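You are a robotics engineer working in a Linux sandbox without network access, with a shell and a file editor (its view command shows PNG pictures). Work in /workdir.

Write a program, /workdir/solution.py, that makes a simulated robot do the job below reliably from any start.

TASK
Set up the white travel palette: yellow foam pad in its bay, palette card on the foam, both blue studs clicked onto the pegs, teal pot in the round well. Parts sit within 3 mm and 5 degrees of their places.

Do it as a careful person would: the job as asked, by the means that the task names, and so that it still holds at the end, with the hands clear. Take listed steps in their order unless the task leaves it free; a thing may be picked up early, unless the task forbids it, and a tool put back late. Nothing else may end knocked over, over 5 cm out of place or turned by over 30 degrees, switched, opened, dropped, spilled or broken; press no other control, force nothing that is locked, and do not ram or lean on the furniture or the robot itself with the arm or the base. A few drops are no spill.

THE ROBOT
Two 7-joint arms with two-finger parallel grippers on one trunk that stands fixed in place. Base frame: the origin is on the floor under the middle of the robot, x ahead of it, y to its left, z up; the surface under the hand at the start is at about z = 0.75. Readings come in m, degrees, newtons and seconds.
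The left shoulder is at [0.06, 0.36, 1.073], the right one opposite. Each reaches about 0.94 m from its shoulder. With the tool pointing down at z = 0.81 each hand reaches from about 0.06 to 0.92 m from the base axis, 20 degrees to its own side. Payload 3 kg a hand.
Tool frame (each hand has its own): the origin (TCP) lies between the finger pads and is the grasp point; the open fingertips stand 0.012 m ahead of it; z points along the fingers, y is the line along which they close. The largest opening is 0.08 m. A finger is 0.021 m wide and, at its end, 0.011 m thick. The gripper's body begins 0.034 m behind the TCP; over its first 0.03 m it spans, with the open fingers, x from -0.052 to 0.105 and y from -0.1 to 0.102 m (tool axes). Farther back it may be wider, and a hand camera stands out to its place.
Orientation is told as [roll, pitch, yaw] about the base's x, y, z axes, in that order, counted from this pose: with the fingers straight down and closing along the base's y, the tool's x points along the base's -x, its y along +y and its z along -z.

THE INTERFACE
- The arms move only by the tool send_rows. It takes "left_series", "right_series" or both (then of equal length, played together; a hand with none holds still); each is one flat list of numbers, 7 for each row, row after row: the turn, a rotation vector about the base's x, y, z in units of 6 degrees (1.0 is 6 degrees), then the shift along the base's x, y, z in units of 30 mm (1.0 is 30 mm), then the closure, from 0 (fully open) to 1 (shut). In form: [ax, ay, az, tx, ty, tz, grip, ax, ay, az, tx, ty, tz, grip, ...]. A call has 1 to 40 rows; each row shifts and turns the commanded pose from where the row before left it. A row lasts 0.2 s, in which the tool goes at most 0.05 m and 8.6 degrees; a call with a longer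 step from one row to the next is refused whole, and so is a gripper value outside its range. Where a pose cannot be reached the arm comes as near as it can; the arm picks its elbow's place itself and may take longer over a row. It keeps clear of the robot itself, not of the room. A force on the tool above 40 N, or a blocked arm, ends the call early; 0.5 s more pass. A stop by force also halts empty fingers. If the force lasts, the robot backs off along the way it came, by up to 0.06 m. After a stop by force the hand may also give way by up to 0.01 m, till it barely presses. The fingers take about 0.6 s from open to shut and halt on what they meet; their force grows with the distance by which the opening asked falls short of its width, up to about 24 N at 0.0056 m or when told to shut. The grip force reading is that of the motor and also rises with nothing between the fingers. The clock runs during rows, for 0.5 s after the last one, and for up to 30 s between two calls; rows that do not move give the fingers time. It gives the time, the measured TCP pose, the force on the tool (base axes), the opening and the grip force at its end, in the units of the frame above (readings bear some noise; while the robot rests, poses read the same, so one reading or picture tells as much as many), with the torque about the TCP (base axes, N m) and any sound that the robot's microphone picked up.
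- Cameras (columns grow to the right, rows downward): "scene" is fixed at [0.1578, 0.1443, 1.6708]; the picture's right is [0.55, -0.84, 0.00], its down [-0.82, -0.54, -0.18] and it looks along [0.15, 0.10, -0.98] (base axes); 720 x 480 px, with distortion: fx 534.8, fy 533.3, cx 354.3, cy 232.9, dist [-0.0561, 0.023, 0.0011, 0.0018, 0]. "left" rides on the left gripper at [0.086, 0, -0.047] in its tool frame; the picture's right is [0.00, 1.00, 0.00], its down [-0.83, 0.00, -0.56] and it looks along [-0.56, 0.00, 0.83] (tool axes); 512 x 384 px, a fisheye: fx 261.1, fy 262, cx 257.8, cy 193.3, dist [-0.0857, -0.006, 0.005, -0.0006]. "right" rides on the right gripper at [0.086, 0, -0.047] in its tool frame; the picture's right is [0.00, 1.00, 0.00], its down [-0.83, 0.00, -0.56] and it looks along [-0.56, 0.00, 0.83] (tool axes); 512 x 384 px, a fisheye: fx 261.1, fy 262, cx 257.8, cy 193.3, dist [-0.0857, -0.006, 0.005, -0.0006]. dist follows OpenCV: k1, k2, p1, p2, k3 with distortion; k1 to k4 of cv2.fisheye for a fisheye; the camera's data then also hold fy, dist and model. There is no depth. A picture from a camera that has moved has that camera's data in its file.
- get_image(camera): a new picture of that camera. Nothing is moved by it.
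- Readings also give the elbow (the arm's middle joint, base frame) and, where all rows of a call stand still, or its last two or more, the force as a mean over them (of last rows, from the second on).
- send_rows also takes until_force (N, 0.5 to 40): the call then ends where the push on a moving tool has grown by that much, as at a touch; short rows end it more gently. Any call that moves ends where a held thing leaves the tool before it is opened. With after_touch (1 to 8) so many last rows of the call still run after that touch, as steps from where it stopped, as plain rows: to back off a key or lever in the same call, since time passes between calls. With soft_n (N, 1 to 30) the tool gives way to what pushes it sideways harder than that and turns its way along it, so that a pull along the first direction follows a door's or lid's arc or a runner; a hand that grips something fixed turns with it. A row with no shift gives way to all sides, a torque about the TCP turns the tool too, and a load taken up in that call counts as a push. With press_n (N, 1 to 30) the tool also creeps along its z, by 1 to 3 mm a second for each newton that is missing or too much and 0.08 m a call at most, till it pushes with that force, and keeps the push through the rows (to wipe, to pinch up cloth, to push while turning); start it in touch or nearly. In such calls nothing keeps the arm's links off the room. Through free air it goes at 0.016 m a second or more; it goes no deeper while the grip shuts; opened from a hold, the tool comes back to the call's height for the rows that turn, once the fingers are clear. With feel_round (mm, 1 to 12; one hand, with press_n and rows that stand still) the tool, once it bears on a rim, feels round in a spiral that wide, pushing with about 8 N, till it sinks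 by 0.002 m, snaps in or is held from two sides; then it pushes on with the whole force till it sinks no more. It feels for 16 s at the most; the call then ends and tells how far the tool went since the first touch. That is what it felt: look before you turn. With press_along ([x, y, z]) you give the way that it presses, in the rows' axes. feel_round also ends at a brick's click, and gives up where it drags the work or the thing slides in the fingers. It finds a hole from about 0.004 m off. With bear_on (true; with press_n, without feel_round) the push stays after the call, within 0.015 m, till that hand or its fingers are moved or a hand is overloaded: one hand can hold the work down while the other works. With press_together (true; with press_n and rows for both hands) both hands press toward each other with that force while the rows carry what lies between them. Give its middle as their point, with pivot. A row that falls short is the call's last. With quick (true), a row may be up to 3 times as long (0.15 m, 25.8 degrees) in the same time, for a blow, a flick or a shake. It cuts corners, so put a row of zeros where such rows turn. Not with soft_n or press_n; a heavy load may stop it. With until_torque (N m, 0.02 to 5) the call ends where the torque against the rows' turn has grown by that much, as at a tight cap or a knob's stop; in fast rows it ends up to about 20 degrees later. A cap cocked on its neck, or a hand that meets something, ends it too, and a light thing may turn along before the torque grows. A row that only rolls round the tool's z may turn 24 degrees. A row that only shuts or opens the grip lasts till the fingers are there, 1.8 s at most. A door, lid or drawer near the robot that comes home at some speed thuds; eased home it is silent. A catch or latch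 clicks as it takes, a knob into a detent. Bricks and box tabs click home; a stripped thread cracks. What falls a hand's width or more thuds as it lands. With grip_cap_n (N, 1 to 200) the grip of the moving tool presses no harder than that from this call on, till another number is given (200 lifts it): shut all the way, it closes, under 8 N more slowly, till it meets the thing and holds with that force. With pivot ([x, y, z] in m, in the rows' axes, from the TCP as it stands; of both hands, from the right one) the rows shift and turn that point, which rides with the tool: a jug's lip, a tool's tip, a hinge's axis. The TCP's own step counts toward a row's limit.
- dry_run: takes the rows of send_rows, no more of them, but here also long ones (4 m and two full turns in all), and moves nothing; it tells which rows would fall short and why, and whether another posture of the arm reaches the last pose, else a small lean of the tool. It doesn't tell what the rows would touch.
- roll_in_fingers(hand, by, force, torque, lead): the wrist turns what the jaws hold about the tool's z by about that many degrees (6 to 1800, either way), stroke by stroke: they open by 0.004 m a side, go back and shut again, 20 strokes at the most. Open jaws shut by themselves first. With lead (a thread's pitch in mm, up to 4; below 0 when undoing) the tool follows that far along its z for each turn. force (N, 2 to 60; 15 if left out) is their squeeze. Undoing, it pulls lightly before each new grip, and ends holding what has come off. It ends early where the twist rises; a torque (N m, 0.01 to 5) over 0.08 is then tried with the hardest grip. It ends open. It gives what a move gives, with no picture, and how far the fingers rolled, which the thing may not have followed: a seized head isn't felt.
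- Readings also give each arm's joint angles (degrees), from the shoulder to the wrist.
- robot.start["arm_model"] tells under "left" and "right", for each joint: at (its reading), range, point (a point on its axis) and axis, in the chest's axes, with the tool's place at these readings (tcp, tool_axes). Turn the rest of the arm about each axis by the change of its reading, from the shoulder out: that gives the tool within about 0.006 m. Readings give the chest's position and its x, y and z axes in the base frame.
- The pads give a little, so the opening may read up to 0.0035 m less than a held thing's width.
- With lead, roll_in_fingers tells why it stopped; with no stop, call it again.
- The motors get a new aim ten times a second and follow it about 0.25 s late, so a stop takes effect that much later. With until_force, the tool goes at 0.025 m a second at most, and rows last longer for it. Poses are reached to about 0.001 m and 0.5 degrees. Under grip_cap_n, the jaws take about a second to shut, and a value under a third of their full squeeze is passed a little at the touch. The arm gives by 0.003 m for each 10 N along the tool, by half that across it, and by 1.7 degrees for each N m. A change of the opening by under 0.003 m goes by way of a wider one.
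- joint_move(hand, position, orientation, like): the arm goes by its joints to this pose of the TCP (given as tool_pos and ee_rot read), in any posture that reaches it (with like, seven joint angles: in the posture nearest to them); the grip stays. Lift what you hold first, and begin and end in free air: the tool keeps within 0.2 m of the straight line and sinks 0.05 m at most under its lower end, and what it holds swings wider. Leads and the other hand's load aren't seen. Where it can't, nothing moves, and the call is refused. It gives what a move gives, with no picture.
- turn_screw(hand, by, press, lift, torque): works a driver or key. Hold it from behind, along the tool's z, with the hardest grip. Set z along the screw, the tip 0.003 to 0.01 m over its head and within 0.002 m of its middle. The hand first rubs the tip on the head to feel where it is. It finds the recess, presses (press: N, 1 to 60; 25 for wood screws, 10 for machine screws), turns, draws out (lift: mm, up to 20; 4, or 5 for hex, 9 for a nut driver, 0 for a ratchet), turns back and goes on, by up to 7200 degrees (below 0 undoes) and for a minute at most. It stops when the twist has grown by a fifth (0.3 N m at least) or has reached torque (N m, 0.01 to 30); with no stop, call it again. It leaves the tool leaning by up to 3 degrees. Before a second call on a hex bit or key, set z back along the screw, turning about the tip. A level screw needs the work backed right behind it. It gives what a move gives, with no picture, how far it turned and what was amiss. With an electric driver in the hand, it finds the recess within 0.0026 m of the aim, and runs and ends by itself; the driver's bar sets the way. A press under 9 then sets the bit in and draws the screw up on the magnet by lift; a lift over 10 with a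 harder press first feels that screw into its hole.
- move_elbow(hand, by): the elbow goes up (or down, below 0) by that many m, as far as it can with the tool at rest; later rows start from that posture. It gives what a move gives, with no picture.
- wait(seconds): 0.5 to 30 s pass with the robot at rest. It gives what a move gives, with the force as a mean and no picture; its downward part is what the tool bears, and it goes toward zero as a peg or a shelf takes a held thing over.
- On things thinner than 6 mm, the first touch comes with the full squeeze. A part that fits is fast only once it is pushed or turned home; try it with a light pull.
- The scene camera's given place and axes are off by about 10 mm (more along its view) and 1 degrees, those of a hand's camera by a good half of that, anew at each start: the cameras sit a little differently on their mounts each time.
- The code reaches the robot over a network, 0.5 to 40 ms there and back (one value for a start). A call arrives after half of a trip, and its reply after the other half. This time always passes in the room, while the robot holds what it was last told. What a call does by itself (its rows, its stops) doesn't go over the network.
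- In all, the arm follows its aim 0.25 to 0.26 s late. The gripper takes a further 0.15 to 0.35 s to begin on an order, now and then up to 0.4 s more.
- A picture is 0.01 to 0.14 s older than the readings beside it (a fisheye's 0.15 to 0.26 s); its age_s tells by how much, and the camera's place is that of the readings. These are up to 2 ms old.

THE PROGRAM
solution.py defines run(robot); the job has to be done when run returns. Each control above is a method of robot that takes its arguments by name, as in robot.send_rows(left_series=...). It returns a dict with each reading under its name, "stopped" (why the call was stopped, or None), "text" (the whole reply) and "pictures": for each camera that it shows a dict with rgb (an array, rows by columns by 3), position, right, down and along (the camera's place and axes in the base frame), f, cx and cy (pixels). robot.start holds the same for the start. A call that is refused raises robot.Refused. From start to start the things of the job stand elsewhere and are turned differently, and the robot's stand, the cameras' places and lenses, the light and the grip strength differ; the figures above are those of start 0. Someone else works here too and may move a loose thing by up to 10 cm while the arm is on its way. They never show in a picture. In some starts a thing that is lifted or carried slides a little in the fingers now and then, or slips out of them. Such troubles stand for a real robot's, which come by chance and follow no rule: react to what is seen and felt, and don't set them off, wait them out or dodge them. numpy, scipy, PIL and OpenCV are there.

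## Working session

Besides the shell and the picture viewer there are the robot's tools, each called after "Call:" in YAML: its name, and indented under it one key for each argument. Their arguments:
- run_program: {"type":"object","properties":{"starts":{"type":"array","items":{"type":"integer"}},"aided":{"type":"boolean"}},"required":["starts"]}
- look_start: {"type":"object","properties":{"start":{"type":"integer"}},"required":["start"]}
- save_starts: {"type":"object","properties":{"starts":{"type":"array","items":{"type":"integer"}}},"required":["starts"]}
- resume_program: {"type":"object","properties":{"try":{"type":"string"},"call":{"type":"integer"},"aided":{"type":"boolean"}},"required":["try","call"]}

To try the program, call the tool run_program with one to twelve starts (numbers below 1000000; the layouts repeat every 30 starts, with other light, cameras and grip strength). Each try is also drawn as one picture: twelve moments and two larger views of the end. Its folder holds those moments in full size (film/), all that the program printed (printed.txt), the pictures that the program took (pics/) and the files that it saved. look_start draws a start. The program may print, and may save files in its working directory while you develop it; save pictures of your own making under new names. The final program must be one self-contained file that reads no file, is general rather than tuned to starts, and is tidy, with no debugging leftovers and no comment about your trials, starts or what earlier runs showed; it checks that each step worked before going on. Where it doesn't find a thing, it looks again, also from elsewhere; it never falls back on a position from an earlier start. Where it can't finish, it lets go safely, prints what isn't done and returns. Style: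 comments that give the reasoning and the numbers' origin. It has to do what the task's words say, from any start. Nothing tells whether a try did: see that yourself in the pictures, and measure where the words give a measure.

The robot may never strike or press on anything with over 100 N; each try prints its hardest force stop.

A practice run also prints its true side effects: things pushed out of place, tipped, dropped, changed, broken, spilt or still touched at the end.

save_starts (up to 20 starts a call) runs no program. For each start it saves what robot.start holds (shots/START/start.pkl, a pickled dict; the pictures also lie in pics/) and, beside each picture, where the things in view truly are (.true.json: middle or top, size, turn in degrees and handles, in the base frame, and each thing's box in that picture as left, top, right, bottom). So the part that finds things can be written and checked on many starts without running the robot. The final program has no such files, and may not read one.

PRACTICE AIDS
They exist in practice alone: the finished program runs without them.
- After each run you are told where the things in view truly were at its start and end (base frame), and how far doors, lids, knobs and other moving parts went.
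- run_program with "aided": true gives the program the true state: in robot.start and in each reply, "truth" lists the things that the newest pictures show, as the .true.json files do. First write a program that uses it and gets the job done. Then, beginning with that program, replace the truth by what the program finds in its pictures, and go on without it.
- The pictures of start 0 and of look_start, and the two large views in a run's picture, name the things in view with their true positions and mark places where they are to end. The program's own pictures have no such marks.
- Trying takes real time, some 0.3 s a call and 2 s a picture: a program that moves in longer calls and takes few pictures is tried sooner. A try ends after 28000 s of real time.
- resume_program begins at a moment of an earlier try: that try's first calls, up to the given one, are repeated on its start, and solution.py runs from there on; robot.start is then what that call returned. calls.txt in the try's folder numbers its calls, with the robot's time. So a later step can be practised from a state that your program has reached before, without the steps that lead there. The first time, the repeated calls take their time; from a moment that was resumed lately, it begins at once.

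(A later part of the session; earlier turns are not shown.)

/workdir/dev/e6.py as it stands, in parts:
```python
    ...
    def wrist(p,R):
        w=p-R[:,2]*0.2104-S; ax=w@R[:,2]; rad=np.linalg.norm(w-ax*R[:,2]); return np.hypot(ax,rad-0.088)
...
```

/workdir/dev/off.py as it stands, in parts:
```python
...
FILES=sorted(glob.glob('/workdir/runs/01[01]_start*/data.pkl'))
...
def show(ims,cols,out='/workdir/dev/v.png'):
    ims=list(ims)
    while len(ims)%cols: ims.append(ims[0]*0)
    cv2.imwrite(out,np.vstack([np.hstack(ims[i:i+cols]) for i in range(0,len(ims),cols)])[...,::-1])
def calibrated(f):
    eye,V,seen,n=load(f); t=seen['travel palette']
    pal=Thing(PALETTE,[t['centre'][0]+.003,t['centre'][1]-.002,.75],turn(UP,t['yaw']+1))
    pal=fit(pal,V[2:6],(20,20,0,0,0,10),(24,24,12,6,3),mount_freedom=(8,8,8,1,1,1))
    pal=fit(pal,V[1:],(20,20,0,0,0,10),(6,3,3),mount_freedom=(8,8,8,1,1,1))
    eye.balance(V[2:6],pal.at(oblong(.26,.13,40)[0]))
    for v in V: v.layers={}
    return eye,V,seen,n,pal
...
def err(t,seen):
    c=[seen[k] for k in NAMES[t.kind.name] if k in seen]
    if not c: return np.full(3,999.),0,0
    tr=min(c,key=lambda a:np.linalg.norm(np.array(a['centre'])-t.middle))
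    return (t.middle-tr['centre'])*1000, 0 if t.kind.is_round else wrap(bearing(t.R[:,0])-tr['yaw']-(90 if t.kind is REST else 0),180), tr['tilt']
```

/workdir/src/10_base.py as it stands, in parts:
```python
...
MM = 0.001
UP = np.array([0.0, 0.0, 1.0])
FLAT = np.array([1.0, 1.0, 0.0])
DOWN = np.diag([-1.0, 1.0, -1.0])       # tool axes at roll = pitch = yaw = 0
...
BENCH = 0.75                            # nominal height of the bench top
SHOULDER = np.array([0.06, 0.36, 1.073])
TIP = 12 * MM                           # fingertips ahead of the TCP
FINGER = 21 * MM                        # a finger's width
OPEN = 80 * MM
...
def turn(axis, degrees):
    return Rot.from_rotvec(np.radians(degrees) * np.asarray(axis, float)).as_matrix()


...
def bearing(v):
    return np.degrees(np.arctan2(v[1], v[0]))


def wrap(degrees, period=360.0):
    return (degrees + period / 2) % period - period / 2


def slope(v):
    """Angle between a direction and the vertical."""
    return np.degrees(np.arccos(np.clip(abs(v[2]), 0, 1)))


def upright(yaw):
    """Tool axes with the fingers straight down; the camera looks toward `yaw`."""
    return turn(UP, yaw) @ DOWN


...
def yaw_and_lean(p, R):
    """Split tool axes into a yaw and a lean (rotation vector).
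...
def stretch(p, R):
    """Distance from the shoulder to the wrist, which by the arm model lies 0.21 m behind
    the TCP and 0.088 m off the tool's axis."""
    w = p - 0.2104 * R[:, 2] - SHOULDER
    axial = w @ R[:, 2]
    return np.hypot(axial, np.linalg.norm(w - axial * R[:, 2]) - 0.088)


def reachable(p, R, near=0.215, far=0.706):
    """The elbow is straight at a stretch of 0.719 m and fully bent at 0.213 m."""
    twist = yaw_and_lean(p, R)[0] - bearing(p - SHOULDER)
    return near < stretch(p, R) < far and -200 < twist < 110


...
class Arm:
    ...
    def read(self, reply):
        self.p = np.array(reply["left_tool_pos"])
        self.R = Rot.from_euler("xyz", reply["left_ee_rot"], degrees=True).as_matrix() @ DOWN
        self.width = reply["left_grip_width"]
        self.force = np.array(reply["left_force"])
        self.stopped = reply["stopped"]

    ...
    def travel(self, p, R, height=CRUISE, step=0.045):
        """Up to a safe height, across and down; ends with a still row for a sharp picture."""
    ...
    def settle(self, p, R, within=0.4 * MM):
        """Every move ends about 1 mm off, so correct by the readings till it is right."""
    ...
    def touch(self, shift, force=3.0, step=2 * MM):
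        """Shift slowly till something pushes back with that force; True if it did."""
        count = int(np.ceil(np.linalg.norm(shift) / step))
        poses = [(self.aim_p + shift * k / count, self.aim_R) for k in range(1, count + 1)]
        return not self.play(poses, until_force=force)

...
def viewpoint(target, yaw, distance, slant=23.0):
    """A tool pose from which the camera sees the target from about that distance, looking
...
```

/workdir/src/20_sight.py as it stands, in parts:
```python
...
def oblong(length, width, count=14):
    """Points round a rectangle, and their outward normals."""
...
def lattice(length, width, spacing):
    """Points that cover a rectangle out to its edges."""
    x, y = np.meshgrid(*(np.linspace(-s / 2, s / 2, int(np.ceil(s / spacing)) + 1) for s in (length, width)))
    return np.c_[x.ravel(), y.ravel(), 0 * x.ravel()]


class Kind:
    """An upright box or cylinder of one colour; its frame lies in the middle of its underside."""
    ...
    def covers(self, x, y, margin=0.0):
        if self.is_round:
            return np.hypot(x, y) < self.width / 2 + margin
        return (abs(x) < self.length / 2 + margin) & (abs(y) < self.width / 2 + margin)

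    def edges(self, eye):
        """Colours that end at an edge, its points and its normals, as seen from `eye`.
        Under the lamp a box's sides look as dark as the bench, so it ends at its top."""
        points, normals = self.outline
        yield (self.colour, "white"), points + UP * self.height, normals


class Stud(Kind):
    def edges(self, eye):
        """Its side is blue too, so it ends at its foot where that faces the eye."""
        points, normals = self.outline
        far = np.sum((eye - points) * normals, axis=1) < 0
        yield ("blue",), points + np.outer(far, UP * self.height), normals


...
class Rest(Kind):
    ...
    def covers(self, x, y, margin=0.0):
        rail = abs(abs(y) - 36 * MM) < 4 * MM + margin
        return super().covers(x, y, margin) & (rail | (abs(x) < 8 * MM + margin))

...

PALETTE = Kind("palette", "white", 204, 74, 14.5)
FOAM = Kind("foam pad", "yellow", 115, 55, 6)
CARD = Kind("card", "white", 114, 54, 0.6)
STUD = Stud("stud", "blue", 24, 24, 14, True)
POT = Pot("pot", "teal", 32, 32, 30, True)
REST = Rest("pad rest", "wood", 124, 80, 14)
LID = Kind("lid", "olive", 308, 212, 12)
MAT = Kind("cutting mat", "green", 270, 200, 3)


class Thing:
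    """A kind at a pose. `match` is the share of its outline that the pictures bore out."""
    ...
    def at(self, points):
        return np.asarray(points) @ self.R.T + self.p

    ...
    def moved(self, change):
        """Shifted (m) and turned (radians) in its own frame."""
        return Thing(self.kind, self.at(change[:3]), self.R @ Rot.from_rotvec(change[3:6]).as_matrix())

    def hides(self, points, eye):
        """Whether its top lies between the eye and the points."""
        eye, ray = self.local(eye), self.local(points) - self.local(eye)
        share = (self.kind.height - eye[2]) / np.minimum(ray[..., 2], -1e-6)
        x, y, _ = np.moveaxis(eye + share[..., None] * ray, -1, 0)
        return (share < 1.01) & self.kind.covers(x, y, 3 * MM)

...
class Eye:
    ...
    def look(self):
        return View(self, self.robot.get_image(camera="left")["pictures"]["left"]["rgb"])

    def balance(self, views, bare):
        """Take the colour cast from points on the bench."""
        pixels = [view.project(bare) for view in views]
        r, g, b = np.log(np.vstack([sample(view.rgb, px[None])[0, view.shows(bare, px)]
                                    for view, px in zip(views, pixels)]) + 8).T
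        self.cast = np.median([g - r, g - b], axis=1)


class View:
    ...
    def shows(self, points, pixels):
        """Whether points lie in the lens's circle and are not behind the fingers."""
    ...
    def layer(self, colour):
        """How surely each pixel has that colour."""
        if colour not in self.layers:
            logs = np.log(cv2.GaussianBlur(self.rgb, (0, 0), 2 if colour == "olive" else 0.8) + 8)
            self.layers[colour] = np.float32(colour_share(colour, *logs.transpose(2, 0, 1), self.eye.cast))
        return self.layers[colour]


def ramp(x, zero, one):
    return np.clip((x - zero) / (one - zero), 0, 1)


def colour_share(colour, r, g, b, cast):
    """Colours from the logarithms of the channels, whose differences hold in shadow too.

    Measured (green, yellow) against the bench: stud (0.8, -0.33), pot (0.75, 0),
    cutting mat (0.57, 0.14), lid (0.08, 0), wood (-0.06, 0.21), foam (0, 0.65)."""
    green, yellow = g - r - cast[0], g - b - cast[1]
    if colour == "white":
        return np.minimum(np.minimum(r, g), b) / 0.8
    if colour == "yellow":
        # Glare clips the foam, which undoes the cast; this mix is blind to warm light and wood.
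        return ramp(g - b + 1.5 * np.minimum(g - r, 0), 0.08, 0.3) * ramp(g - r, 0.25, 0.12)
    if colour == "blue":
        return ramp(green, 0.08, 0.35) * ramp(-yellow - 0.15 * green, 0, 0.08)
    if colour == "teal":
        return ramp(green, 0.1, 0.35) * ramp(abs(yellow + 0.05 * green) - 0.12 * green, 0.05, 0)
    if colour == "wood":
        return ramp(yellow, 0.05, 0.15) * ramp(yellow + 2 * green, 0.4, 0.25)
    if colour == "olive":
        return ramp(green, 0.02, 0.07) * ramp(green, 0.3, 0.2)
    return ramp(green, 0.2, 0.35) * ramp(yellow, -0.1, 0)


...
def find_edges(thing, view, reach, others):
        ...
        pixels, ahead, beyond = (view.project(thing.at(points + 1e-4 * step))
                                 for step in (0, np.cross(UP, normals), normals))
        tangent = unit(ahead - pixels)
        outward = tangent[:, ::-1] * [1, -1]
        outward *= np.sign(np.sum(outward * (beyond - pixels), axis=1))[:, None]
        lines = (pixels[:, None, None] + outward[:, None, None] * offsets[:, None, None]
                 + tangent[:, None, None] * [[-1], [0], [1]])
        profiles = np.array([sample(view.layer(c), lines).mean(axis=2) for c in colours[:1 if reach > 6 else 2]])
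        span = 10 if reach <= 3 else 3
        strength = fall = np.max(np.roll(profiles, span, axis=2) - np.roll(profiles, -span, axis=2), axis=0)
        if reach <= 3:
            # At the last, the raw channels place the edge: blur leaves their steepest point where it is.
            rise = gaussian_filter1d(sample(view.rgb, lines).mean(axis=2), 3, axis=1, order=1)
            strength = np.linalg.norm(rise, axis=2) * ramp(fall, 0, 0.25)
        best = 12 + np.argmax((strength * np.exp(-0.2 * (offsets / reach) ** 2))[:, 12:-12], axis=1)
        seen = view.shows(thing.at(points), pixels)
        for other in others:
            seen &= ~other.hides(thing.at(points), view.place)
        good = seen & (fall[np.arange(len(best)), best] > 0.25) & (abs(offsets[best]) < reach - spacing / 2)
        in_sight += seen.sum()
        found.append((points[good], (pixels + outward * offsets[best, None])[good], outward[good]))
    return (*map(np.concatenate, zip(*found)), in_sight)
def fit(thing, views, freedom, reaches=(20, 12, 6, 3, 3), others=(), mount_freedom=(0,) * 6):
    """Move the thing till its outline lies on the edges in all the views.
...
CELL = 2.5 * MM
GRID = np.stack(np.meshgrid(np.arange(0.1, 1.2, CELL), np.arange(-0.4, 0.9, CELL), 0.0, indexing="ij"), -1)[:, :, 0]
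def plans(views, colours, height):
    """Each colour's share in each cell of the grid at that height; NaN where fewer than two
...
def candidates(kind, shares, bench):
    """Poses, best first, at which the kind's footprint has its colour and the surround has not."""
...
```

```bash
cd /workdir && python3 - <<'E'
s=open('src/20_sight.py').read()
s=s.replace('''class Stud(Kind):''','''class Foam(Kind):
    def edges(self, eye):
        """Its side may be light or dark, so a side in view counts only if it is tall enough
        (2 degrees, 9 pixels) to tell its top from its foot. Glare may turn the top white."""
        points, normals = self.outline
        side = np.degrees(self.height * np.sum((eye - points) * normals, axis=1) / np.sum((eye - points) ** 2, axis=1))
        top, foot = (side < 0.1) | (side > 2), side > 2
        yield ("yellow", "white"), points[top] + UP * self.height, normals[top]
        yield ("yellow",), points[foot], normals[foot]


class Stud(Kind):''')
s=s.replace('FOAM = Kind(','FOAM = Foam(').replace('yield (self.colour, "white"), points + UP','yield (self.colour,), points + UP')
s=s.replace("span = 10 if reach <= 3 else 3","span = 6 if reach <= 3 else 3")
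s=s.replace("ramp(fall, 0, 0.25)","ramp(fall, 0.1, 0.25)")
open('src/20_sight.py','w').write(s)
E
python3 dev/p6.py | awk 'NR<=17 || NR>=34'
```

```text
5.074331045150757
foam pad
0: false 0.06 | 0.93[-0.4 -0.7  0. ] y-0.2 t16.8/18 | 0.99[-0.3 -0.6  0. ] y-0.2 t16.8/18
1: false 0.00 | 0.96[-0.7  0.1 -0.3] y-0.2 t14.8/16 | 0.98[-0.6 -0.6 -0.2] y-0.3 t15.9/16
29: false 0.62 | 0.99[ 0.8 -0.2  0.3] y0.7 t8.5/9 | 1.00[ 0.6 -0.6  0.2] y0.5 t9.5/9
32: false 0.53 | 0.97[ 0.2 -0.   0.2] y0.1 t0.9/0 | 0.99[-0.4 -0.2 -0.8] y0.0 t0.7/0
33: false 0.50 | 0.79[-0.4  0.3 -0.5] y0.4 t8.3/7 | 0.96[-0.6  0.3 -0.6] y0.3 t8.1/7
36: false 0.06 | 0.95[-0.7 -0.9 -0.5] y-0.0 t1.3/0 | 0.94[-0.3 -0.2 -0.3] y0.1 t0.2/0
37: false 0.38 | 0.93[-0.7 -0.1 -0.7] y-0.1 t1.2/1 | 1.00[-0.6 -0.3 -0.1] y-0.1 t1.2/1
39: false 0.00 | 0.93[-0.2  0.5 -0.1] y-0.0 t1.1/1 | 0.88[-0.1  0.2 -0.1] y-0.2 t1.3/1
42: false 0.32 | 0.94[ 0.5 -0.3 -0.9] y-0.4 t11.2/11 | 0.91[ 0.2 -0.2 -0.4] y-0.4 t11.6/11
43: false 0.00 | 1.00[-0.4  0.   0.2] y-0.3 t16.6/17 | 1.00[-0.6 -0.2 -0.3] y-0.2 t16.6/17
45: false 0.18 | 0.86[ 0.4 -0.2 -1. ] y-0.4 t0.7/0 | 0.96[-0.2 -0.1 -0.9] y-0.2 t1.0/0
52: false 0.41 | 0.94[-0.5  0.1 -0.4] y0.4 t17.3/18 | 0.99[-0.5 -0.2  0.9] y0.2 t17.5/18
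54: false 0.30 | 0.82[ 0.5  0.7 -0.7] y-0.2 t11.8/12 | 0.93[ 0.2  0.4 -0.2] y-0.2 t11.4/12
56: false 0.05 | 0.94[-0.2  0.7  1.4] y0.1 t29.7/29 | 0.99[-0.1 -0.3  0.5] y-0.1 t29.0/29
57: false 0.71 | 0.94[-0.1  0.4  0.1] y-0.2 t16.5/16 | 1.00[-0.1  0.   0.1] y-0.2 t16.4/16
stud
0: false 0.00 | 0.92[ 0.2 -0.1  0.2] y0.0 t0.0/0 | 0.91[ 0.6 -0.  -0.3] y0.0 t0.0/0
1: false 0.00 | 0.96[-0.3  0.8 -0.8] y0.0 t0.0/0 | 0.94[ 0.3  0.  -0.4] y0.0 t0.0/0
29: false 0.00 | 0.88[-0.7  0.7 -0.4] y0.0 t0.0/0 | 0.82[-0.5 -0.  -0.7] y0.0 t0.0/0
32: false 0.00 | 0.95[ 0.2 -0.2 -0. ] y0.0 t0.0/0 | 0.93[-0.1 -0.3 -1. ] y0.0 t0.0/0
33: false 0.00 | 0.96[-0.2  0.4 -0.4] y0.0 t0.0/0 | 0.97[-0.3  0.2 -1.2] y0.0 t0.0/0
36: false 0.00 | 0.99[-0.1  0.4 -0.1] y0.0 t0.0/0 | 0.95[-0.1  0.  -1. ] y0.0 t0.0/0
37: false 0.91 | 0.97[-0.2 -0.1 -0.4] y0.0 t0.0/0 | 0.90[-0.3  0.1 -0.9] y0.0 t0.0/0
39: false 0.00 | 0.98[-0.1  0.5  0.2] y0.0 t0.0/0 | 0.93[-0.1  0.4  0. ] y0.0 t0.0/0
42: false 0.00 | 0.95[-0.5  0.2 -0.5] y0.0 t0.0/0 | 0.84[-0.7 -0.3 -1.6] y0.0 t0.0/0
43: false 0.00 | 0.92[ 0.5  0.1 -0. ] y0.0 t0.0/0 | 0.95[ 0.3 -0.  -0.7] y0.0 t0.0/0
45: false 0.00 | 0.99[-0.7  0.6 -0.2] y0.0 t0.0/0 | 0.94[-0.7  0.3 -1.6] y0.0 t0.0/0
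52: false 0.00 | 0.94[ 0.5  0.9 -0.2] y0.0 t0.0/0 | 0.95[ 0.2  0.7 -0.5] y0.0 t0.0/0
54: false 0.00 | 0.97[ 0.2 -0.5 -0.4] y0.0 t0.0/0 | 0.91[-0.4 -0.6 -1.1] y0.0 t0.0/0
56: false 0.00 | 0.97[-0.4 -0.1 -0. ] y0.0 t0.0/0 | 0.91[-0.2 -0.3 -1.1] y0.0 t0.0/0
57: false 0.00 | 0.96[-0.   0.2 -0.7] y0.0 t0.0/0 | 0.94[-0.1 -0.5 -1.2] y0.0 t0.0/0
pot
0: false 0.08 | 0.74[-0.4  0.8 -0. ] y0.0 t0.0/6 | 0.70[-0.5  1.   0.7] y0.0 t0.0/6
1: false 0.13 | 0.66[ 0.7  0.  -0.3] y0.0 t0.0/0 | 0.86[0.5 0.2 0.1] y0.0 t0.0/0
29: false 0.00 | 0.69[ 0.3 -0.3 -0.3] y0.0 t0.0/0 | 0.89[-0.  -0.6  0. ] y0.0 t0.0/0
32: false 0.16 | 0.69[-0.1  0.3 -0.1] y0.0 t0.0/0 | 0.85[-0.2  0.4 -0.1] y0.0 t0.0/0
33: false 0.13 | 0.74[-0.4 -0.5  0.1] y0.0 t0.0/0 | 0.88[-0.4 -0.6 -0.2] y0.0 t0.0/0
36: false 0.21 | 0.74[-0.1  0.3  0.1] y0.0 t0.0/0 | 0.86[-0.1  0.3  0.1] y0.0 t0.0/0
37: false 0.00 | 0.72[ 0.  -0.3  0.1] y0.0 t0.0/0 | 0.83[0.  0.  0.4] y0.0 t0.0/0
39: false 0.13 | 0.72[ 0.2  0.1 -0.1] y0.0 t0.0/0 | 0.88[ 0.  -0.5  0. ] y0.0 t0.0/0
42: false 0.00 | 0.75[-0.3 -0.3 -0.2] y0.0 t0.0/0 | 0.87[-0.3 -0.2 -0.3] y0.0 t0.0/0
43: false 0.15 | 0.77[-0.1  0.2 -0. ] y0.0 t0.0/0 | 0.84[ 0.2  0.1 -0.2] y0.0 t0.0/0
45: false 0.00 | 0.78[ 0.2  0.2 -0.1] y0.0 t0.0/0 | 0.76[ 0.4  0.2 -0.3] y0.0 t0.0/0
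52: false 0.12 | 0.65[ 1.   0.  -0.3] y0.0 t0.0/0 | 0.72[ 0.4 -0.2  0.5] y0.0 t0.0/0
54: false 0.00 | 0.71[ 0.3  0.2 -0.2] y0.0 t0.0/0 | 0.89[ 0.3  0.2 -0.1] y0.0 t0.0/0
56: false 0.13 | 0.64[-0.2  0.2 -0.3] y0.0 t0.0/0 | 0.88[-0.4  0.7  0.2] y0.0 t0.0/0
57: false 0.12 | 0.74[-0.  -0.5  0. ] y0.0 t0.0/0 | 0.91[ 0.1 -0.3  0.2] y0.0 t0.0/0
pad rest
0: false 0.16 | 0.79[-0.2  0.5  0. ] y0.0 t0.0/0
1: false 0.16 | 0.87[-0.3  0.9  0. ] y0.3 t0.0/0
29: false 0.19 | 0.83[-0.   0.6  0. ] y0.1 t0.0/0
32: false 0.20 | 0.74[-0.2  0.5  0. ] y-0.0 t0.0/0
33: false 0.19 | 0.86[0.1 0.1 0. ] y0.0 t0.0/0
36: false 0.21 | 0.89[-0. -0.  0.] y0.0 t0.0/0
37: false 0.16 | 0.89[ 0.  -0.3  0. ] y0.3 t0.0/0
39: false 0.23 | 0.67[0.6 0.4 0. ] y0.8 t0.0/0
42: false 0.19 | 0.88[0.  0.2 0. ] y-0.1 t0.0/0
43: false 0.16 | 0.82[-0.   0.3  0. ] y-0.0 t0.0/0
45: false 0.17 | 0.80[-0.1  0.3  0. ] y0.2 t0.0/0
52: false 0.12 | 0.88[-0.4 -0.1  0. ] y0.5 t0.0/0
54: false 0.20 | 0.87[0.2 0.1 0. ] y0.0 t0.0/0
56: false 0.25 | 0.53[1.3 2.2 0. ] y-0.1 t0.0/0
57: false 0.01 | 0.79[0.1 0.4 0. ] y0.0 t0.0/0
```

```bash
cd /workdir
python3 - <<'E'
s=open('/workdir/src/20_sight.py').read()
s=s.replace('''    def edges(self, eye):
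        """Colours that end at an edge''','''    def top(self, x, y, margin):
        """Its height as an obstacle."""
        return np.where(self.covers(x, y, margin), self.height, -np.inf)

    def edges(self, eye):
        """Colours that end at an edge''')
s=s.replace('''class Foam(Kind):''','''class Palette(Kind):
    def top(self, x, y, margin):
        peg = np.min([np.hypot(x - u, y) for u in PEGS], axis=0) < 3 * MM + margin
        return np.where(peg, PEG_TOP, super().top(x, y, margin))


class Well(Kind):
    def edges(self, eye):
        """A hole: the light side of its edge is the outer one."""
        points, normals = self.outline
        yield ("white",), points, -normals


class Foam(Kind):''')
s=s.replace('''PALETTE = Kind("palette", "white", 204, 74, 14.5)
''','''class Lid(Kind):
    def top(self, x, y, margin):
        """A tray with a 3 mm floor and wall; its faint colour places it only to about 2 mm."""
        margin += 2 * MM
        return np.where(self.covers(x, y, -3 * MM - margin), 3 * MM, super().top(x, y, margin))


class Mat(Kind):
    def top(self, x, y, margin):
        """Models stand on it: up to 37 mm tall in the front half, up to 72 mm behind."""
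        models = np.where(y > 0, 75 * MM, 40 * MM)
        return np.where(self.covers(x, y, margin - 12 * MM), models, super().top(x, y, margin))


# Sizes in mm, measured in calibrated close views; the palette's heights also by touch.
PALETTE = Palette("palette", "white", 204, 74, 14.5)
WELL = Well("well", "white", 34.6, 34.6, 0, True)
''')
s=s.replace('LID = Kind(','LID = Lid(').replace('MAT = Kind("cutting mat", "green", 270, 200, 3)\n','''MAT = Mat("cutting mat", "green", 270, 200, 3)

# In the palette's frame, whose x points toward the well: where each part's underside belongs.
PEGS, PEG_TOP = (-86.8 * MM, 42.2 * MM), 23 * MM
SEATS = {
    "foam pad in its bay": (FOAM, (-22.3 * MM, 0, 8 * MM)),
    "card on the foam": (CARD, (-22.3 * MM, 0, 14 * MM)),
    "stud on the outer peg": (STUD, (PEGS[0], 0, 15 * MM)),
    "stud on the inner peg": (STUD, (PEGS[1], 0, 15 * MM)),
    "pot in the well": (POT, (78.7 * MM, 0, 6 * MM)),
}
''')
s=s.replace('''    def hides(self, points, eye):''','''    def inside(self, frame):
        """The same thing, given in another thing's frame."""
        return Thing(self.kind, frame.local(self.p), frame.R.T @ self.R, self.match)

    def carried_by(self, frame):
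        """The reverse of `inside`."""
        return Thing(self.kind, frame.at(self.p), frame.R @ self.R, self.match)

    def top(self, points, margin=0.0):
        """The height of its top over or under the points; -inf beside it."""
        local = self.local(points)
        rise = (self.kind.height - local[..., 2]) / max(self.R[2, 2], 0.3)
        x, y, _ = np.moveaxis(local + rise[..., None] * self.R[2], -1, 0)
        return points[..., 2] + rise + self.kind.top(x, y, margin) - self.kind.height

    def hides(self, points, eye):''')
s=s.replace('''    if colour == "olive":''','''    if colour == "bare":
        return ramp(np.hypot(green, 0.7 * yellow), 0.1, 0.04)
    if colour == "olive":''')
s=s.replace('2 if colour == "olive" else 0.8','2 if colour in ("olive", "bare") else 0.8')
open('/workdir/src/20_sight.py','w').write(s)
E
cat > src/30_bench.py <<'E'


# ---------------------------------------------------------------- the bench

class Stuck(Exception):
    """The job cannot go on."""


LYING = (15, 15, 10, 15, 12, 15)        # a sheet may lean on anything
STANDING = (8, 8, 2, 0, 0, 0)
ON_BENCH = (15, 15, 0, 0, 0, 10)
FREEDOM = {FOAM: LYING, CARD: LYING, STUD: STANDING, POT: STANDING, REST: ON_BENCH, LID: ON_BENCH}
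MOUNT = (8, 8, 12, 1, 1, 1)             # how far the camera may sit from its given place
# True things match 0.8 to 1 (pot and rest, with their fine edges, 0.55 up); clutter under 0.6 (0.25).
LEAST_MATCH = {PALETTE: 0.7, FOAM: 0.65, CARD: 0.7, STUD: 0.6, POT: 0.42, REST: 0.4}


def sure(thing):
    return thing.match >= LEAST_MATCH[thing.kind]


class Bench:
    """Finds the things on the bench, and keeps what is known of them."""

    def __init__(self, arm, eye):
        self.arm, self.eye = arm, eye
        self.level = BENCH
        self.palette = None
        self.things = []                # all but the palette and what is seated in it
        self.seated = {}                # seat name: the part, in the palette's frame
        self.bare = None

    def views(self, wishes, slant=23.0):
        """A picture for each (target, yaw counted from the arm's bearing, distance)."""
        views = []
        for target, yaw, distance in wishes:
            pose = viewpoint(target, bearing(target - SHOULDER) + yaw, distance, slant)
            if pose:
                self.arm.travel(*pose)
                views.append(self.eye.look())
        if not views:
            raise Stuck("no view of it is in reach")
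        return views

    def in_turn(self, wishes):
        """Begin at the end that needs less turning of the wrist."""
        twist = yaw_and_lean(self.arm.p, self.arm.R)[0] - bearing(self.arm.p - SHOULDER)
        return wishes if abs(wishes[0][1] - twist) < abs(wishes[-1][1] - twist) else wishes[::-1]

    def find_palette(self):
        """Look over the bench from one place after another till the palette's outline shows."""
        for yaw in (0, -170):
            for x, y in ((0.55, 0.2), (0.4, 0.2), (0.7, 0.1), (0.55, 0.5), (0.5, -0.1)):
                views = self.views([(np.array([x, y, self.level]), yaw, 0.33)])
                shares = plans(views, ["white", "yellow"], self.level + PALETTE.height)
                for guess in candidates(PALETTE, np.fmax(shares["white"], shares["yellow"]), self.level):
                    # Its height is left free, as the camera's mount may not be known yet.
                    found = fit(guess, views, (15, 15, 15, 0, 0, 8))
                    if sure(found) and abs(found.p[2] - self.level) < 0.04:
                        return Thing(PALETTE, found.p * FLAT + self.level * UP, found.R)
        raise Stuck("the palette is not to be seen")

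    def calibrate(self):
        """Fit the palette and the camera's mount together, then feel for the bench's height.

        The views differ in yaw, aim and distance; without that, errors of the mount would
        pass for a shifted or turned palette."""
        for _ in range(3):
            given = self.eye.mount
            guess = self.find_palette()
            close = self.views([(guess.at([u, 0, 0.01]), yaw, distance) for u, yaw, distance in
                                ((0.03, 70, 0.15), (-0.04, 0, 0.13), (0, -80, 0.19), (0.04, -170, 0.13))])
            self.palette = fit(guess, close, ON_BENCH, (24, 24, 12, 6, 3), mount_freedom=MOUNT)
            wide = self.overview()
            self.palette = fit(self.palette, close + wide, ON_BENCH, (6, 3, 3), mount_freedom=MOUNT)
            if self.palette.match > 0.85:
                break
            self.eye.mount = given      # it was moved between the views, or it is not the palette
        else:
            raise Stuck("the camera cannot be calibrated on the palette")
        self.eye.balance(close + wide, self.palette.at(oblong(0.26, 0.13, 40)[0]))
        self.orient_palette(close)
        self.survey(wide)

        spot = self.free_spot(self.palette.p)
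        self.arm.travel(spot.p + (TIP + 0.02) * UP, self.easiest(spot))
        self.arm.settle(self.arm.aim_p, self.arm.aim_R)
        if not self.arm.touch(-0.04 * UP):
            raise Stuck("the bench is not felt where it is seen")
        change = self.arm.p[2] - TIP - self.level
        self.level += change
        for thing in self.things + [self.palette]:
            thing.p[2] += change
        self.palette = fit(self.palette, close + wide, ON_BENCH, (12, 6, 3, 3), mount_freedom=MOUNT)

    def orient_palette(self, views):
        """Its outline is the same either way round; the well's edge tells the ends apart."""
        def well_match(palette):
            well = Thing(WELL, palette.at([SEATS["pot in the well"][1][0], 0, PALETTE.height]))
            return fit(well, views, (0.5, 0.5, 0, 0, 0, 0), (3,)).match

        self.palette = max(self.palette, self.palette.moved(np.array([0, 0, 0, 0, 0, np.pi])), key=well_match)

    def overview(self, ahead=0.1):
        """Three places along the bench, each seen from both sides, since the lamp's glare
        blinds one of the two."""
        targets = [self.palette.p + [ahead, y, 0] for y in (-0.18, 0.05, 0.28)]
        wishes = [(t, -170, 0.32) for t in targets] + [(t + [0.04, 0, 0], 0, 0.32) for t in targets[::-1]]
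        return self.views(self.in_turn(wishes), slant=20)

    def survey(self, views):
        """Find all the things anew."""
        shares = plans(views, ["white", "yellow", "blue", "wood", "olive", "green", "bare"], self.level + 0.01)
        shares.update(plans(views, ["teal"], self.level + POT.height))
        self.bare = (shares["bare"] > 0.4) & (shares["white"] < 0.7)
        seated = self.seated_parts()
        shares["white"][self.palette.top(GRID, 4 * MM) > 0] = np.nan
        self.things = []
        for kind, count in ((FOAM, 1), (CARD, 1), (STUD, 2), (POT, 1), (REST, 1)):
            known = [t for t in seated if t.kind is kind]
            sheets = [t for t in self.things if t.kind in (FOAM, CARD)]
            guesses = candidates(kind, shares[kind.colour], self.level + 5 * MM * (kind in (FOAM, CARD)))
            reaches = (8, 5, 3) if kind in (STUD, POT, REST) else (20, 12, 6, 3, 3)
            found = [fit(guess, views, FREEDOM[kind], reaches, sheets) for guess in guesses if len(known) < count]
            for thing in sorted(found, key=lambda t: -t.match):
                # Under glare the foam looks like the card, so nothing may be found twice.
                twice = any(np.linalg.norm(t.at(UP * t.kind.height) - thing.at(UP * kind.height)) < (0.02 if t.kind is kind else 0.003)
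                            for t in known + sheets)
                if sure(thing) and not twice and len(known) < count and -5 * MM < thing.p[2] - self.level < 0.04:
                    known.append(thing)
                    self.things.append(thing)
                    if kind is FOAM:
                        shares["white"][thing.top(GRID, 3 * MM) > 0] = np.nan
        for guess in candidates(LID, shares["olive"], self.level)[:1]:
            self.things.append(fit(guess, views, ON_BENCH, (12, 8, 5), self.things))
        for guess in candidates(MAT, shares["green"], self.level)[:1]:
            self.things.append(Thing(MAT, guess.p, turn(UP, wrap(bearing(guess.R[:, 0]) + 90, 180) - 90)))

    def seated_parts(self):
        return [part.carried_by(self.palette) for part in self.seated.values()]

    def close_up(self, thing):
        """The thing as three close views show it now; None if it is no longer there."""
        views = self.views(self.in_turn([(thing.middle, yaw, 0.15) for yaw in (50, -70, -180)]))
        sheets = [t for t in self.things if t.kind in (FOAM, CARD) and t is not thing]
        found = fit(thing, views, FREEDOM[thing.kind], others=sheets)
        self.things.remove(thing)
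        if not sure(found):
            return None
        if abs(found.p[2] - self.level) < 2.2 * MM and slope(found.R[:, 2]) < 2:
            # It lies flat on the bench, whose height is known better than any picture tells.
            found = Thing(found.kind, found.p * FLAT + self.level * UP, turn(UP, bearing(found.R[:, 0])), found.match)
        self.things.append(found)
        return found

    def clearance(self, points, but=None, margin=1.5 * MM):
        """How far the lowest of the points (last axis but one) is above all that is known."""
        things = [t for t in self.things + [self.palette] + self.seated_parts() if t is not but]
        top = np.max([t.top(points, margin) for t in things], axis=0)
        return np.min(points[..., 2] - np.maximum(top, self.level), axis=-1)

    def easiest(self, spot):
        """Upright tool axes that close across the spot, the way round that suits the wrist."""
        middle = bearing(spot.p - SHOULDER) - 45
        return upright(middle + wrap(bearing(spot.R[:, 0]) - middle, 180))

    def free_spot(self, near):
        """A bare place in easy reach with room for a sheet and the fingers beside it."""
        room = lattice(0.135, 0.115, 4 * MM)
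        cells = GRID[::4, ::4].reshape(-1, 3) + self.level * UP
        cells = cells[abs(np.linalg.norm((cells - SHOULDER) * FLAT, axis=1) - 0.55) < 0.19]
        for cell in sorted(cells, key=lambda c: np.linalg.norm(c - near)):
            for yaw in (90, 0):
                spot = Thing(None, cell, turn(UP, yaw))
                rows, columns, _ = np.round((spot.at(room) - GRID[0, 0]) / CELL).astype(int).T
                if np.mean(self.bare[rows.clip(0, len(GRID) - 1), columns.clip(0, GRID.shape[1] - 1)]) > 0.97:
                    hand = Thing(None, cell + TIP * UP, self.easiest(spot)).at(hand_points(OPEN, 0.05))
                    if self.clearance(np.vstack([spot.at(room), hand])) > -0.1 * MM:
                        return spot
        raise Stuck("there is no free place on the bench")
E
cat > src/40_grip.py <<'E'


# ---------------------------------------------------------------- choosing a grip

def hand_points(opening, width):
    """The gripper's underside in the tool frame, with the fingers anywhere between the two gaps."""
    across = np.linspace(-FINGER / 2, FINGER / 2, 5)
    profile = [(y, TIP) for y in np.linspace(width / 2 + 1.5 * MM, opening / 2 + 11 * MM, 6)]
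    profile += [(opening / 2 + y * MM, z * MM) for y, z in ((15, 2), (20, -8), (26, -20))]
    fingers = [(x, side * y, z) for x in across for side in (-1, 1) for y, z in profile]
    extras = [(x * MM, y * MM, z * MM) for x, z in ((-52, -40), (80, -58), (99, -46), (118, -70)) for y in (-20, 0, 20)]
    return np.vstack([fingers, lattice(0.06, 0.204, 0.02) - 0.034 * UP, extras])


# The bite is how far the fingertips reach below a part's top: (wanted, least) in mm. The foam
# and the stud stand out past the tips, to enter the bay and to go home on the peg first; the
# pot is held above the 8.5 mm that sink into the well.
BITE = {FOAM: (4.5, 2.5), CARD: (2.0, 0.45), STUD: (11.5, 6), POT: (16, 9)}
PAD = 17.5 * MM                         # the pads' length


def choose_grip(bench, thing, failed):
    """The best way to pinch the thing across its width: (tool pose, opening), or None.

    Square grips at the middle come first. Where the fingers have no room for that or the arm
    no reach, the grip may move along a sheet, pitch about the closing line, or roll."""
    kind = thing.kind
    wanted, least = np.array(BITE[kind]) * MM
    options = []
    for yaw in range(0, 360, 15 if kind.is_round else 180):
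        frame = thing.R @ turn(UP, yaw)
        level_roll = -np.degrees(np.arctan2(frame[2, 1], frame[2, 2]))
        level_pitch = np.degrees(np.arcsin(frame[2, 0]))
        places = [0] if kind.is_round else np.arange(-44, 45, 4) * MM
        for roll in [0] if kind.is_round else {level_roll, *range(-15, 16, 3)}:
            rolled = frame @ turn([1, 0, 0], roll)
            spread = kind.width * abs(np.sin(np.radians(roll)))     # between the two edges, along the pads
            middles = np.array([thing.at(UP * kind.height) + s * frame[:, 0] for s in places])
            for pitch in {level_pitch, *range(-35, 36, 5)}:
                R = rolled @ turn([0, 1, 0], pitch) @ DOWN
                if slope(R[:, 2]) > 37:
                    continue
                corner = FINGER / 2 * abs(np.sin(np.radians(pitch)))
                bite = wanted + (0 if kind.is_round else corner)
                ps = middles - rolled[:, 2] * (spread / 2 + bite - TIP * np.cos(np.radians(pitch)) - corner)
                for gap in (6 * MM, 3 * MM):
                    opening = kind.width + 2 * gap
                    hand = ps[:, None] + hand_points(opening, kind.width * np.cos(np.radians(roll))) @ R.T
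                    lifts = np.maximum(-bench.clearance(hand, but=thing), 0) / rolled[2, 2]
                    for s, p, lift in zip(places, ps, lifts):
                        on_pads = bite - lift + spread - (0 if kind is CARD else 2 * MM) < PAD - 1.5 * MM + corner
                        if bite - lift >= least and on_pads:
                            cost = (abs(s) / 0.03 + abs(roll) / 5 + abs(pitch) / 8 + 3 * lift / bite
                                    + 0.5 * (gap < 4 * MM) + slope(R[:, 2]) / 40)
                            options.append((cost, Thing(None, p + lift * rolled[:, 2], R), opening))
    best, best_cost = None, np.inf
    for cost, tool, opening in sorted(options, key=lambda option: option[0]):
        if cost >= best_cost:
            break
        if reachable(tool.p, tool.R) and reachable(tool.at(-0.025 * UP), tool.R, near=0.2):
            cost += awkwardness(tool)
            cost += sum(3 * ramp(np.linalg.norm(tool.p - f.p) / 0.012 + np.linalg.norm(tool.R - f.R) / 0.3, 1.5, 0) for f in failed)
            if cost < best_cost:
                best, best_cost = (tool, opening), cost
    return best


def awkwardness(tool):
    """A cost for poses near the ends of the elbow's and the last joint's ranges."""
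    twist = yaw_and_lean(tool.p, tool.R)[0] - bearing(tool.p - SHOULDER)
    reach = stretch(tool.p, tool.R)
    return abs(twist + 45) / 400 + ramp(reach, 0.69, 0.706) + ramp(reach, 0.24, 0.215)
E
cat > dev/p8.py <<'E'
exec(open('/workdir/dev/off.py').read())
for f in FILES:
    eye,V,seen,n,pal=calibrated(f)
    b=Bench(eye.arm,eye); b.palette=pal.moved(np.array([0,0,0,0,0,np.pi])); b.orient_palette(V[2:6])
    ok=abs(wrap(bearing(b.palette.R[:,0])-seen['travel palette']['yaw']))<5
    t0=time.time(); b.survey(V[1:9]); t1=time.time()
    print(n,'end',ok,'survey',[(t.kind.name[:4],int(np.linalg.norm(err(t,seen)[0]))) for t in b.things],round(t1-t0,1))
    b.things=[t for t in b.things if t.kind not in (LID,MAT)]
    for k,nm in ((LID,'palette lid'),(MAT,'work mat')): b.things.append(Thing(k,np.array(seen[nm]['centre'])*FLAT+.75*UP,turn(UP,seen[nm]['yaw'])))
    try: s=b.free_spot(b.palette.p); print('    spot',s.p-b.palette.p,bearing(s.R[:,0]),round(time.time()-t1,1))
    except Stuck: print('    NO SPOT')
    for t in list(b.things):
        if t.kind not in BITE: continue
        b.things.remove(t)
        if abs(t.p[2]-.75)<.0022 and slope(t.R[:,2])<2: t=Thing(t.kind,t.p*FLAT+.75*UP,turn(UP,bearing(t.R[:,0])))
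        t1=time.time(); g=choose_grip(b,t,[])
        d=f"    {t.kind.name:9s} pitch {np.degrees(np.arcsin(t.R[2,0])):5.1f} roll {np.degrees(np.arcsin(t.R[2,1])):5.1f} z {1000*(t.p[2]-.75):4.1f} r {np.linalg.norm((t.p-SHOULDER)*FLAT):.2f}: "
        if g is None: print(d,'NONE'); continue
        h=t.inside(g[0]); e=Rot.from_matrix(t.R.T@g[0].R@DOWN).as_euler('ZXY',degrees=True)
        if t.kind.is_round and abs(e[2])<1: continue
        print(d,'s %.0f top z in tool %.1f roll %.0f pitch %.0f open %.0f'%(t.local(g[0].p)[0]*1000,(TIP-h.at([t.local(g[0].p)[0],0,t.kind.height])[2])*1000,e[1],e[2],g[1]*1000),round(time.time()-t1,1))
E
python3 dev/p8.py
```

```text
0 end True survey [('foam', 0), ('card', 0), ('stud', 0), ('stud', 0), ('pot', 0), ('pad ', 0), ('lid', 1), ('cutt', 9)] 8.6
    spot [-0.1  -0.11  0.  ] 89.99999999999999 0.2
    foam pad  pitch   0.7 roll -16.8 z  8.1 r 0.24:  s 44 top z in tool 2.5 roll 0 pitch 1 open 61 2.7
    card      pitch   0.0 roll   0.0 z  0.0 r 0.39:  s 0 top z in tool 0.6 roll 0 pitch 0 open 66 2.2
1 end True survey [('foam', 0), ('card', 0), ('stud', 1), ('stud', 0), ('pot', 0), ('pad ', 0), ('lid', 13), ('cutt', 11)] 8.6
    spot [-0.01 -0.25  0.  ] 0.0 0.4
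    foam pad  pitch   0.6 roll  15.1 z  8.0 r 0.76:  s 0 top z in tool 6.8 roll 6 pitch -1 open 67 2.2
    card      pitch  -2.8 roll -16.0 z 11.0 r 0.83:  s -36 top z in tool 2.0 roll 0 pitch 3 open 60 1.9
29 end True survey [('foam', 0), ('card', 0), ('stud', 1), ('pot', 0), ('pad ', 0), ('lid', 2), ('cutt', 5)] 6.2
    spot [ 0.1  -0.09  0.  ] 89.99999999999999 0.1
    foam pad  pitch  -8.5 roll   0.3 z  9.4 r 0.44:  s 0 top z in tool 4.5 roll 0 pitch 0 open 67 2.0
    card      pitch   7.6 roll  -1.9 z  8.4 r 0.48:  s -4 top z in tool 2.0 roll 0 pitch 0 open 66 1.6
32 end True survey [('foam', 0), ('card', 0), ('stud', 0), ('pot', 0), ('pad ', 0), ('lid', 111), ('cutt', 11)] 6.7
    spot [ 0.   -0.23  0.  ] 0.0 0.6
    foam pad  pitch   0.4 roll  -0.6 z 14.1 r 0.63:  s -0 top z in tool 4.5 roll 0 pitch 0 open 67 2.2
    card      pitch   0.0 roll   0.0 z  0.0 r 0.68:  s -8 top z in tool 0.6 roll 0 pitch 0 open 66 1.6
33 end True survey [('foam', 0), ('card', 0), ('stud', 0), ('stud', 0), ('pot', 0), ('pad ', 0), ('lid', 68), ('cutt', 15)] 6.7
    spot [ 0.   -0.17  0.  ] 0.0 0.4
    foam pad  pitch   0.2 roll  -8.3 z 10.6 r 0.83:  s 44 top z in tool 4.5 roll 0 pitch -0 open 67 3.5
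    card      pitch   6.8 roll  -2.0 z  7.7 r 0.80:  s -8 top z in tool 2.0 roll 0 pitch 0 open 66 2.6
    pot       pitch   0.0 roll   0.0 z  0.0 r 0.80:  s 0 top z in tool 15.1 roll 0 pitch -5 open 44 0.6
36 end True survey [('foam', 1), ('card', 0), ('stud', 0), ('stud', 0), ('pot', 0), ('pad ', 0), ('lid', 2), ('cutt', 7)] 6.7
    spot [ 0.01 -0.16  0.  ] 0.0 0.2
    foam pad  pitch   0.0 roll   0.0 z  0.0 r 0.73:  s 0 top z in tool 4.5 roll 0 pitch 0 open 67 1.8
    card      pitch   0.0 roll   0.0 z  0.0 r 0.71:  s 0 top z in tool 0.6 roll 0 pitch 0 open 66 1.6
37 end True survey [('foam', 0), ('card', 0), ('stud', 0), ('stud', 67), ('pot', 0), ('lid', 1), ('cutt', 15)] 6.0
    NO SPOT
    foam pad  pitch   0.4 roll   1.1 z 13.3 r 0.71:  s 0 top z in tool 4.5 roll 0 pitch 0 open 67 2.2
    card      pitch   1.0 roll  14.0 z  8.5 r 0.74:  s 0 top z in tool 7.5 roll 12 pitch -1 open 66 1.7
    stud      pitch   0.0 roll   0.0 z  0.0 r 0.85:  s 0 top z in tool 8.8 roll 0 pitch -20 open 36 0.6
39 end True survey [('foam', 0), ('card', 0), ('stud', 0), ('stud', 0), ('pot', 0), ('pad ', 0), ('lid', 81), ('cutt', 11)] 6.8
    spot [ 0.12 -0.12  0.  ] 89.99999999999999 0.4
    foam pad  pitch  -1.1 roll  -0.1 z 14.0 r 0.66:  s -0 top z in tool 4.5 roll 0 pitch 0 open 67 3.7
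    card      pitch  -1.4 roll   0.3 z 13.1 r 0.70:  s 0 top z in tool 2.0 roll 0 pitch 0 open 66 2.9
42 end True survey [('foam', 1), ('card', 0), ('stud', 0), ('stud', 0), ('pot', 0), ('pad ', 0), ('lid', 96), ('cutt', 14)] 6.9
    spot [-0.   -0.17  0.  ] 0.0 0.4
    foam pad  pitch   1.6 roll -11.2 z  6.2 r 0.77:  s 0 top z in tool 3.5 roll 0 pitch -2 open 67 3.4
    card      pitch  11.0 roll  -0.9 z 11.3 r 0.78:  s -12 top z in tool 2.0 roll 0 pitch 0 open 66 2.0
43 end True survey [('foam', 0), ('card', 0), ('stud', 0), ('stud', 0), ('pot', 0), ('pad ', 0), ('lid', 78), ('cutt', 11)] 6.8
    spot [-0.01 -0.16  0.  ] 0.0 0.2
    foam pad  pitch   0.4 roll  16.6 z  8.3 r 0.72:  s 0 top z in tool 6.0 roll 6 pitch -0 open 67 2.2
    card      pitch   0.4 roll  19.1 z  9.5 r 0.81:  s -12 top z in tool 7.7 roll -19 pitch -15 open 66 2.2
45 end True survey [('foam', 1), ('stud', 0), ('stud', 0), ('pot', 0), ('pad ', 0), ('lid', 1), ('cutt', 11)] 8.3
    spot [-0.   -0.17  0.  ] 0.0 0.4
    foam pad  pitch   0.5 roll  -0.3 z 14.0 r 0.70:  s -0 top z in tool 4.5 roll 0 pitch 0 open 67 2.8
52 end True survey [('foam', 0), ('card', 0), ('stud', 1), ('stud', 1), ('pot', 1), ('pad ', 0), ('lid', 130), ('cutt', 11)] 7.0
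    spot [ 0.01 -0.17  0.  ] 0.0 0.4
    foam pad  pitch   0.4 roll -17.3 z  7.7 r 0.63:  s 8 top z in tool 5.4 roll -6 pitch -0 open 61 2.8
    card      pitch   4.5 roll  15.5 z 12.0 r 0.67:  s 24 top z in tool 1.9 roll 0 pitch 0 open 66 2.7
    stud      pitch   0.0 roll   0.0 z  0.0 r 0.79:  s 0 top z in tool 10.6 roll 0 pitch -5 open 36 0.9
54 end True survey [('foam', 1), ('card', 0), ('stud', 0), ('stud', 0), ('pot', 0), ('pad ', 0), ('lid', 50), ('cutt', 11)] 6.4
    spot [-0.   -0.17  0.  ] 0.0 0.4
    foam pad  pitch  -4.4 roll -10.9 z  8.4 r 0.78:  s -0 top z in tool 4.5 roll 0 pitch 0 open 67 3.0
    card      pitch  -4.3 roll -11.0 z 11.3 r 0.79:  s 0 top z in tool 2.0 roll 0 pitch 0 open 66 2.8
56 end True survey [('foam', 1), ('card', 0), ('stud', 0), ('stud', 0), ('pot', 0), ('pad ', 2), ('lid', 142), ('cutt', 11)] 7.2
    spot [ 0.1  -0.07  0.  ] 89.99999999999999 0.3
    foam pad  pitch  -0.3 roll -29.8 z 14.9 r 0.58:  s -0 top z in tool 9.8 roll -15 pitch 0 open 61 1.7
    card      pitch  -7.9 roll  -0.2 z  7.9 r 0.80:  s -0 top z in tool 2.0 roll 0 pitch 0 open 66 2.4
57 end True survey [('foam', 0), ('card', 0), ('stud', 0), ('stud', 0), ('pot', 0), ('pad ', 0), ('lid', 42), ('cutt', 7)] 7.6
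    spot [ 0.1  -0.03  0.  ] 89.99999999999999 0.2
    foam pad  pitch  -3.7 roll  16.4 z 11.4 r 0.47:  s -4 top z in tool 4.3 roll 0 pitch 0 open 67 2.3
    card      pitch   5.4 roll  -5.3 z  8.1 r 0.64:  s 32 top z in tool 2.0 roll 0 pitch 0 open 66 2.7
```

```bash
cd /workdir && cat > dev/p9.py <<'E'
exec(open('/workdir/dev/off.py').read())
ims=[]
for f in FILES[:12]:
    eye,V,seen,n,pal=calibrated(f)
    s=plans(V[1:9],['bare','white','olive'],.76)
    im=np.nan_to_num(np.stack([s['white'],s['bare'],s['olive']],-1))[::-1,::-1]*255
    im=im.astype(np.uint8).copy(); cv2.putText(im,str(n),(3,14),0,.5,(255,255,255)); ims.append(cv2.resize(im,None,fx=.8,fy=.8))
show(ims,4)
E
python3 dev/p9.py
```

```text
(no output)
```

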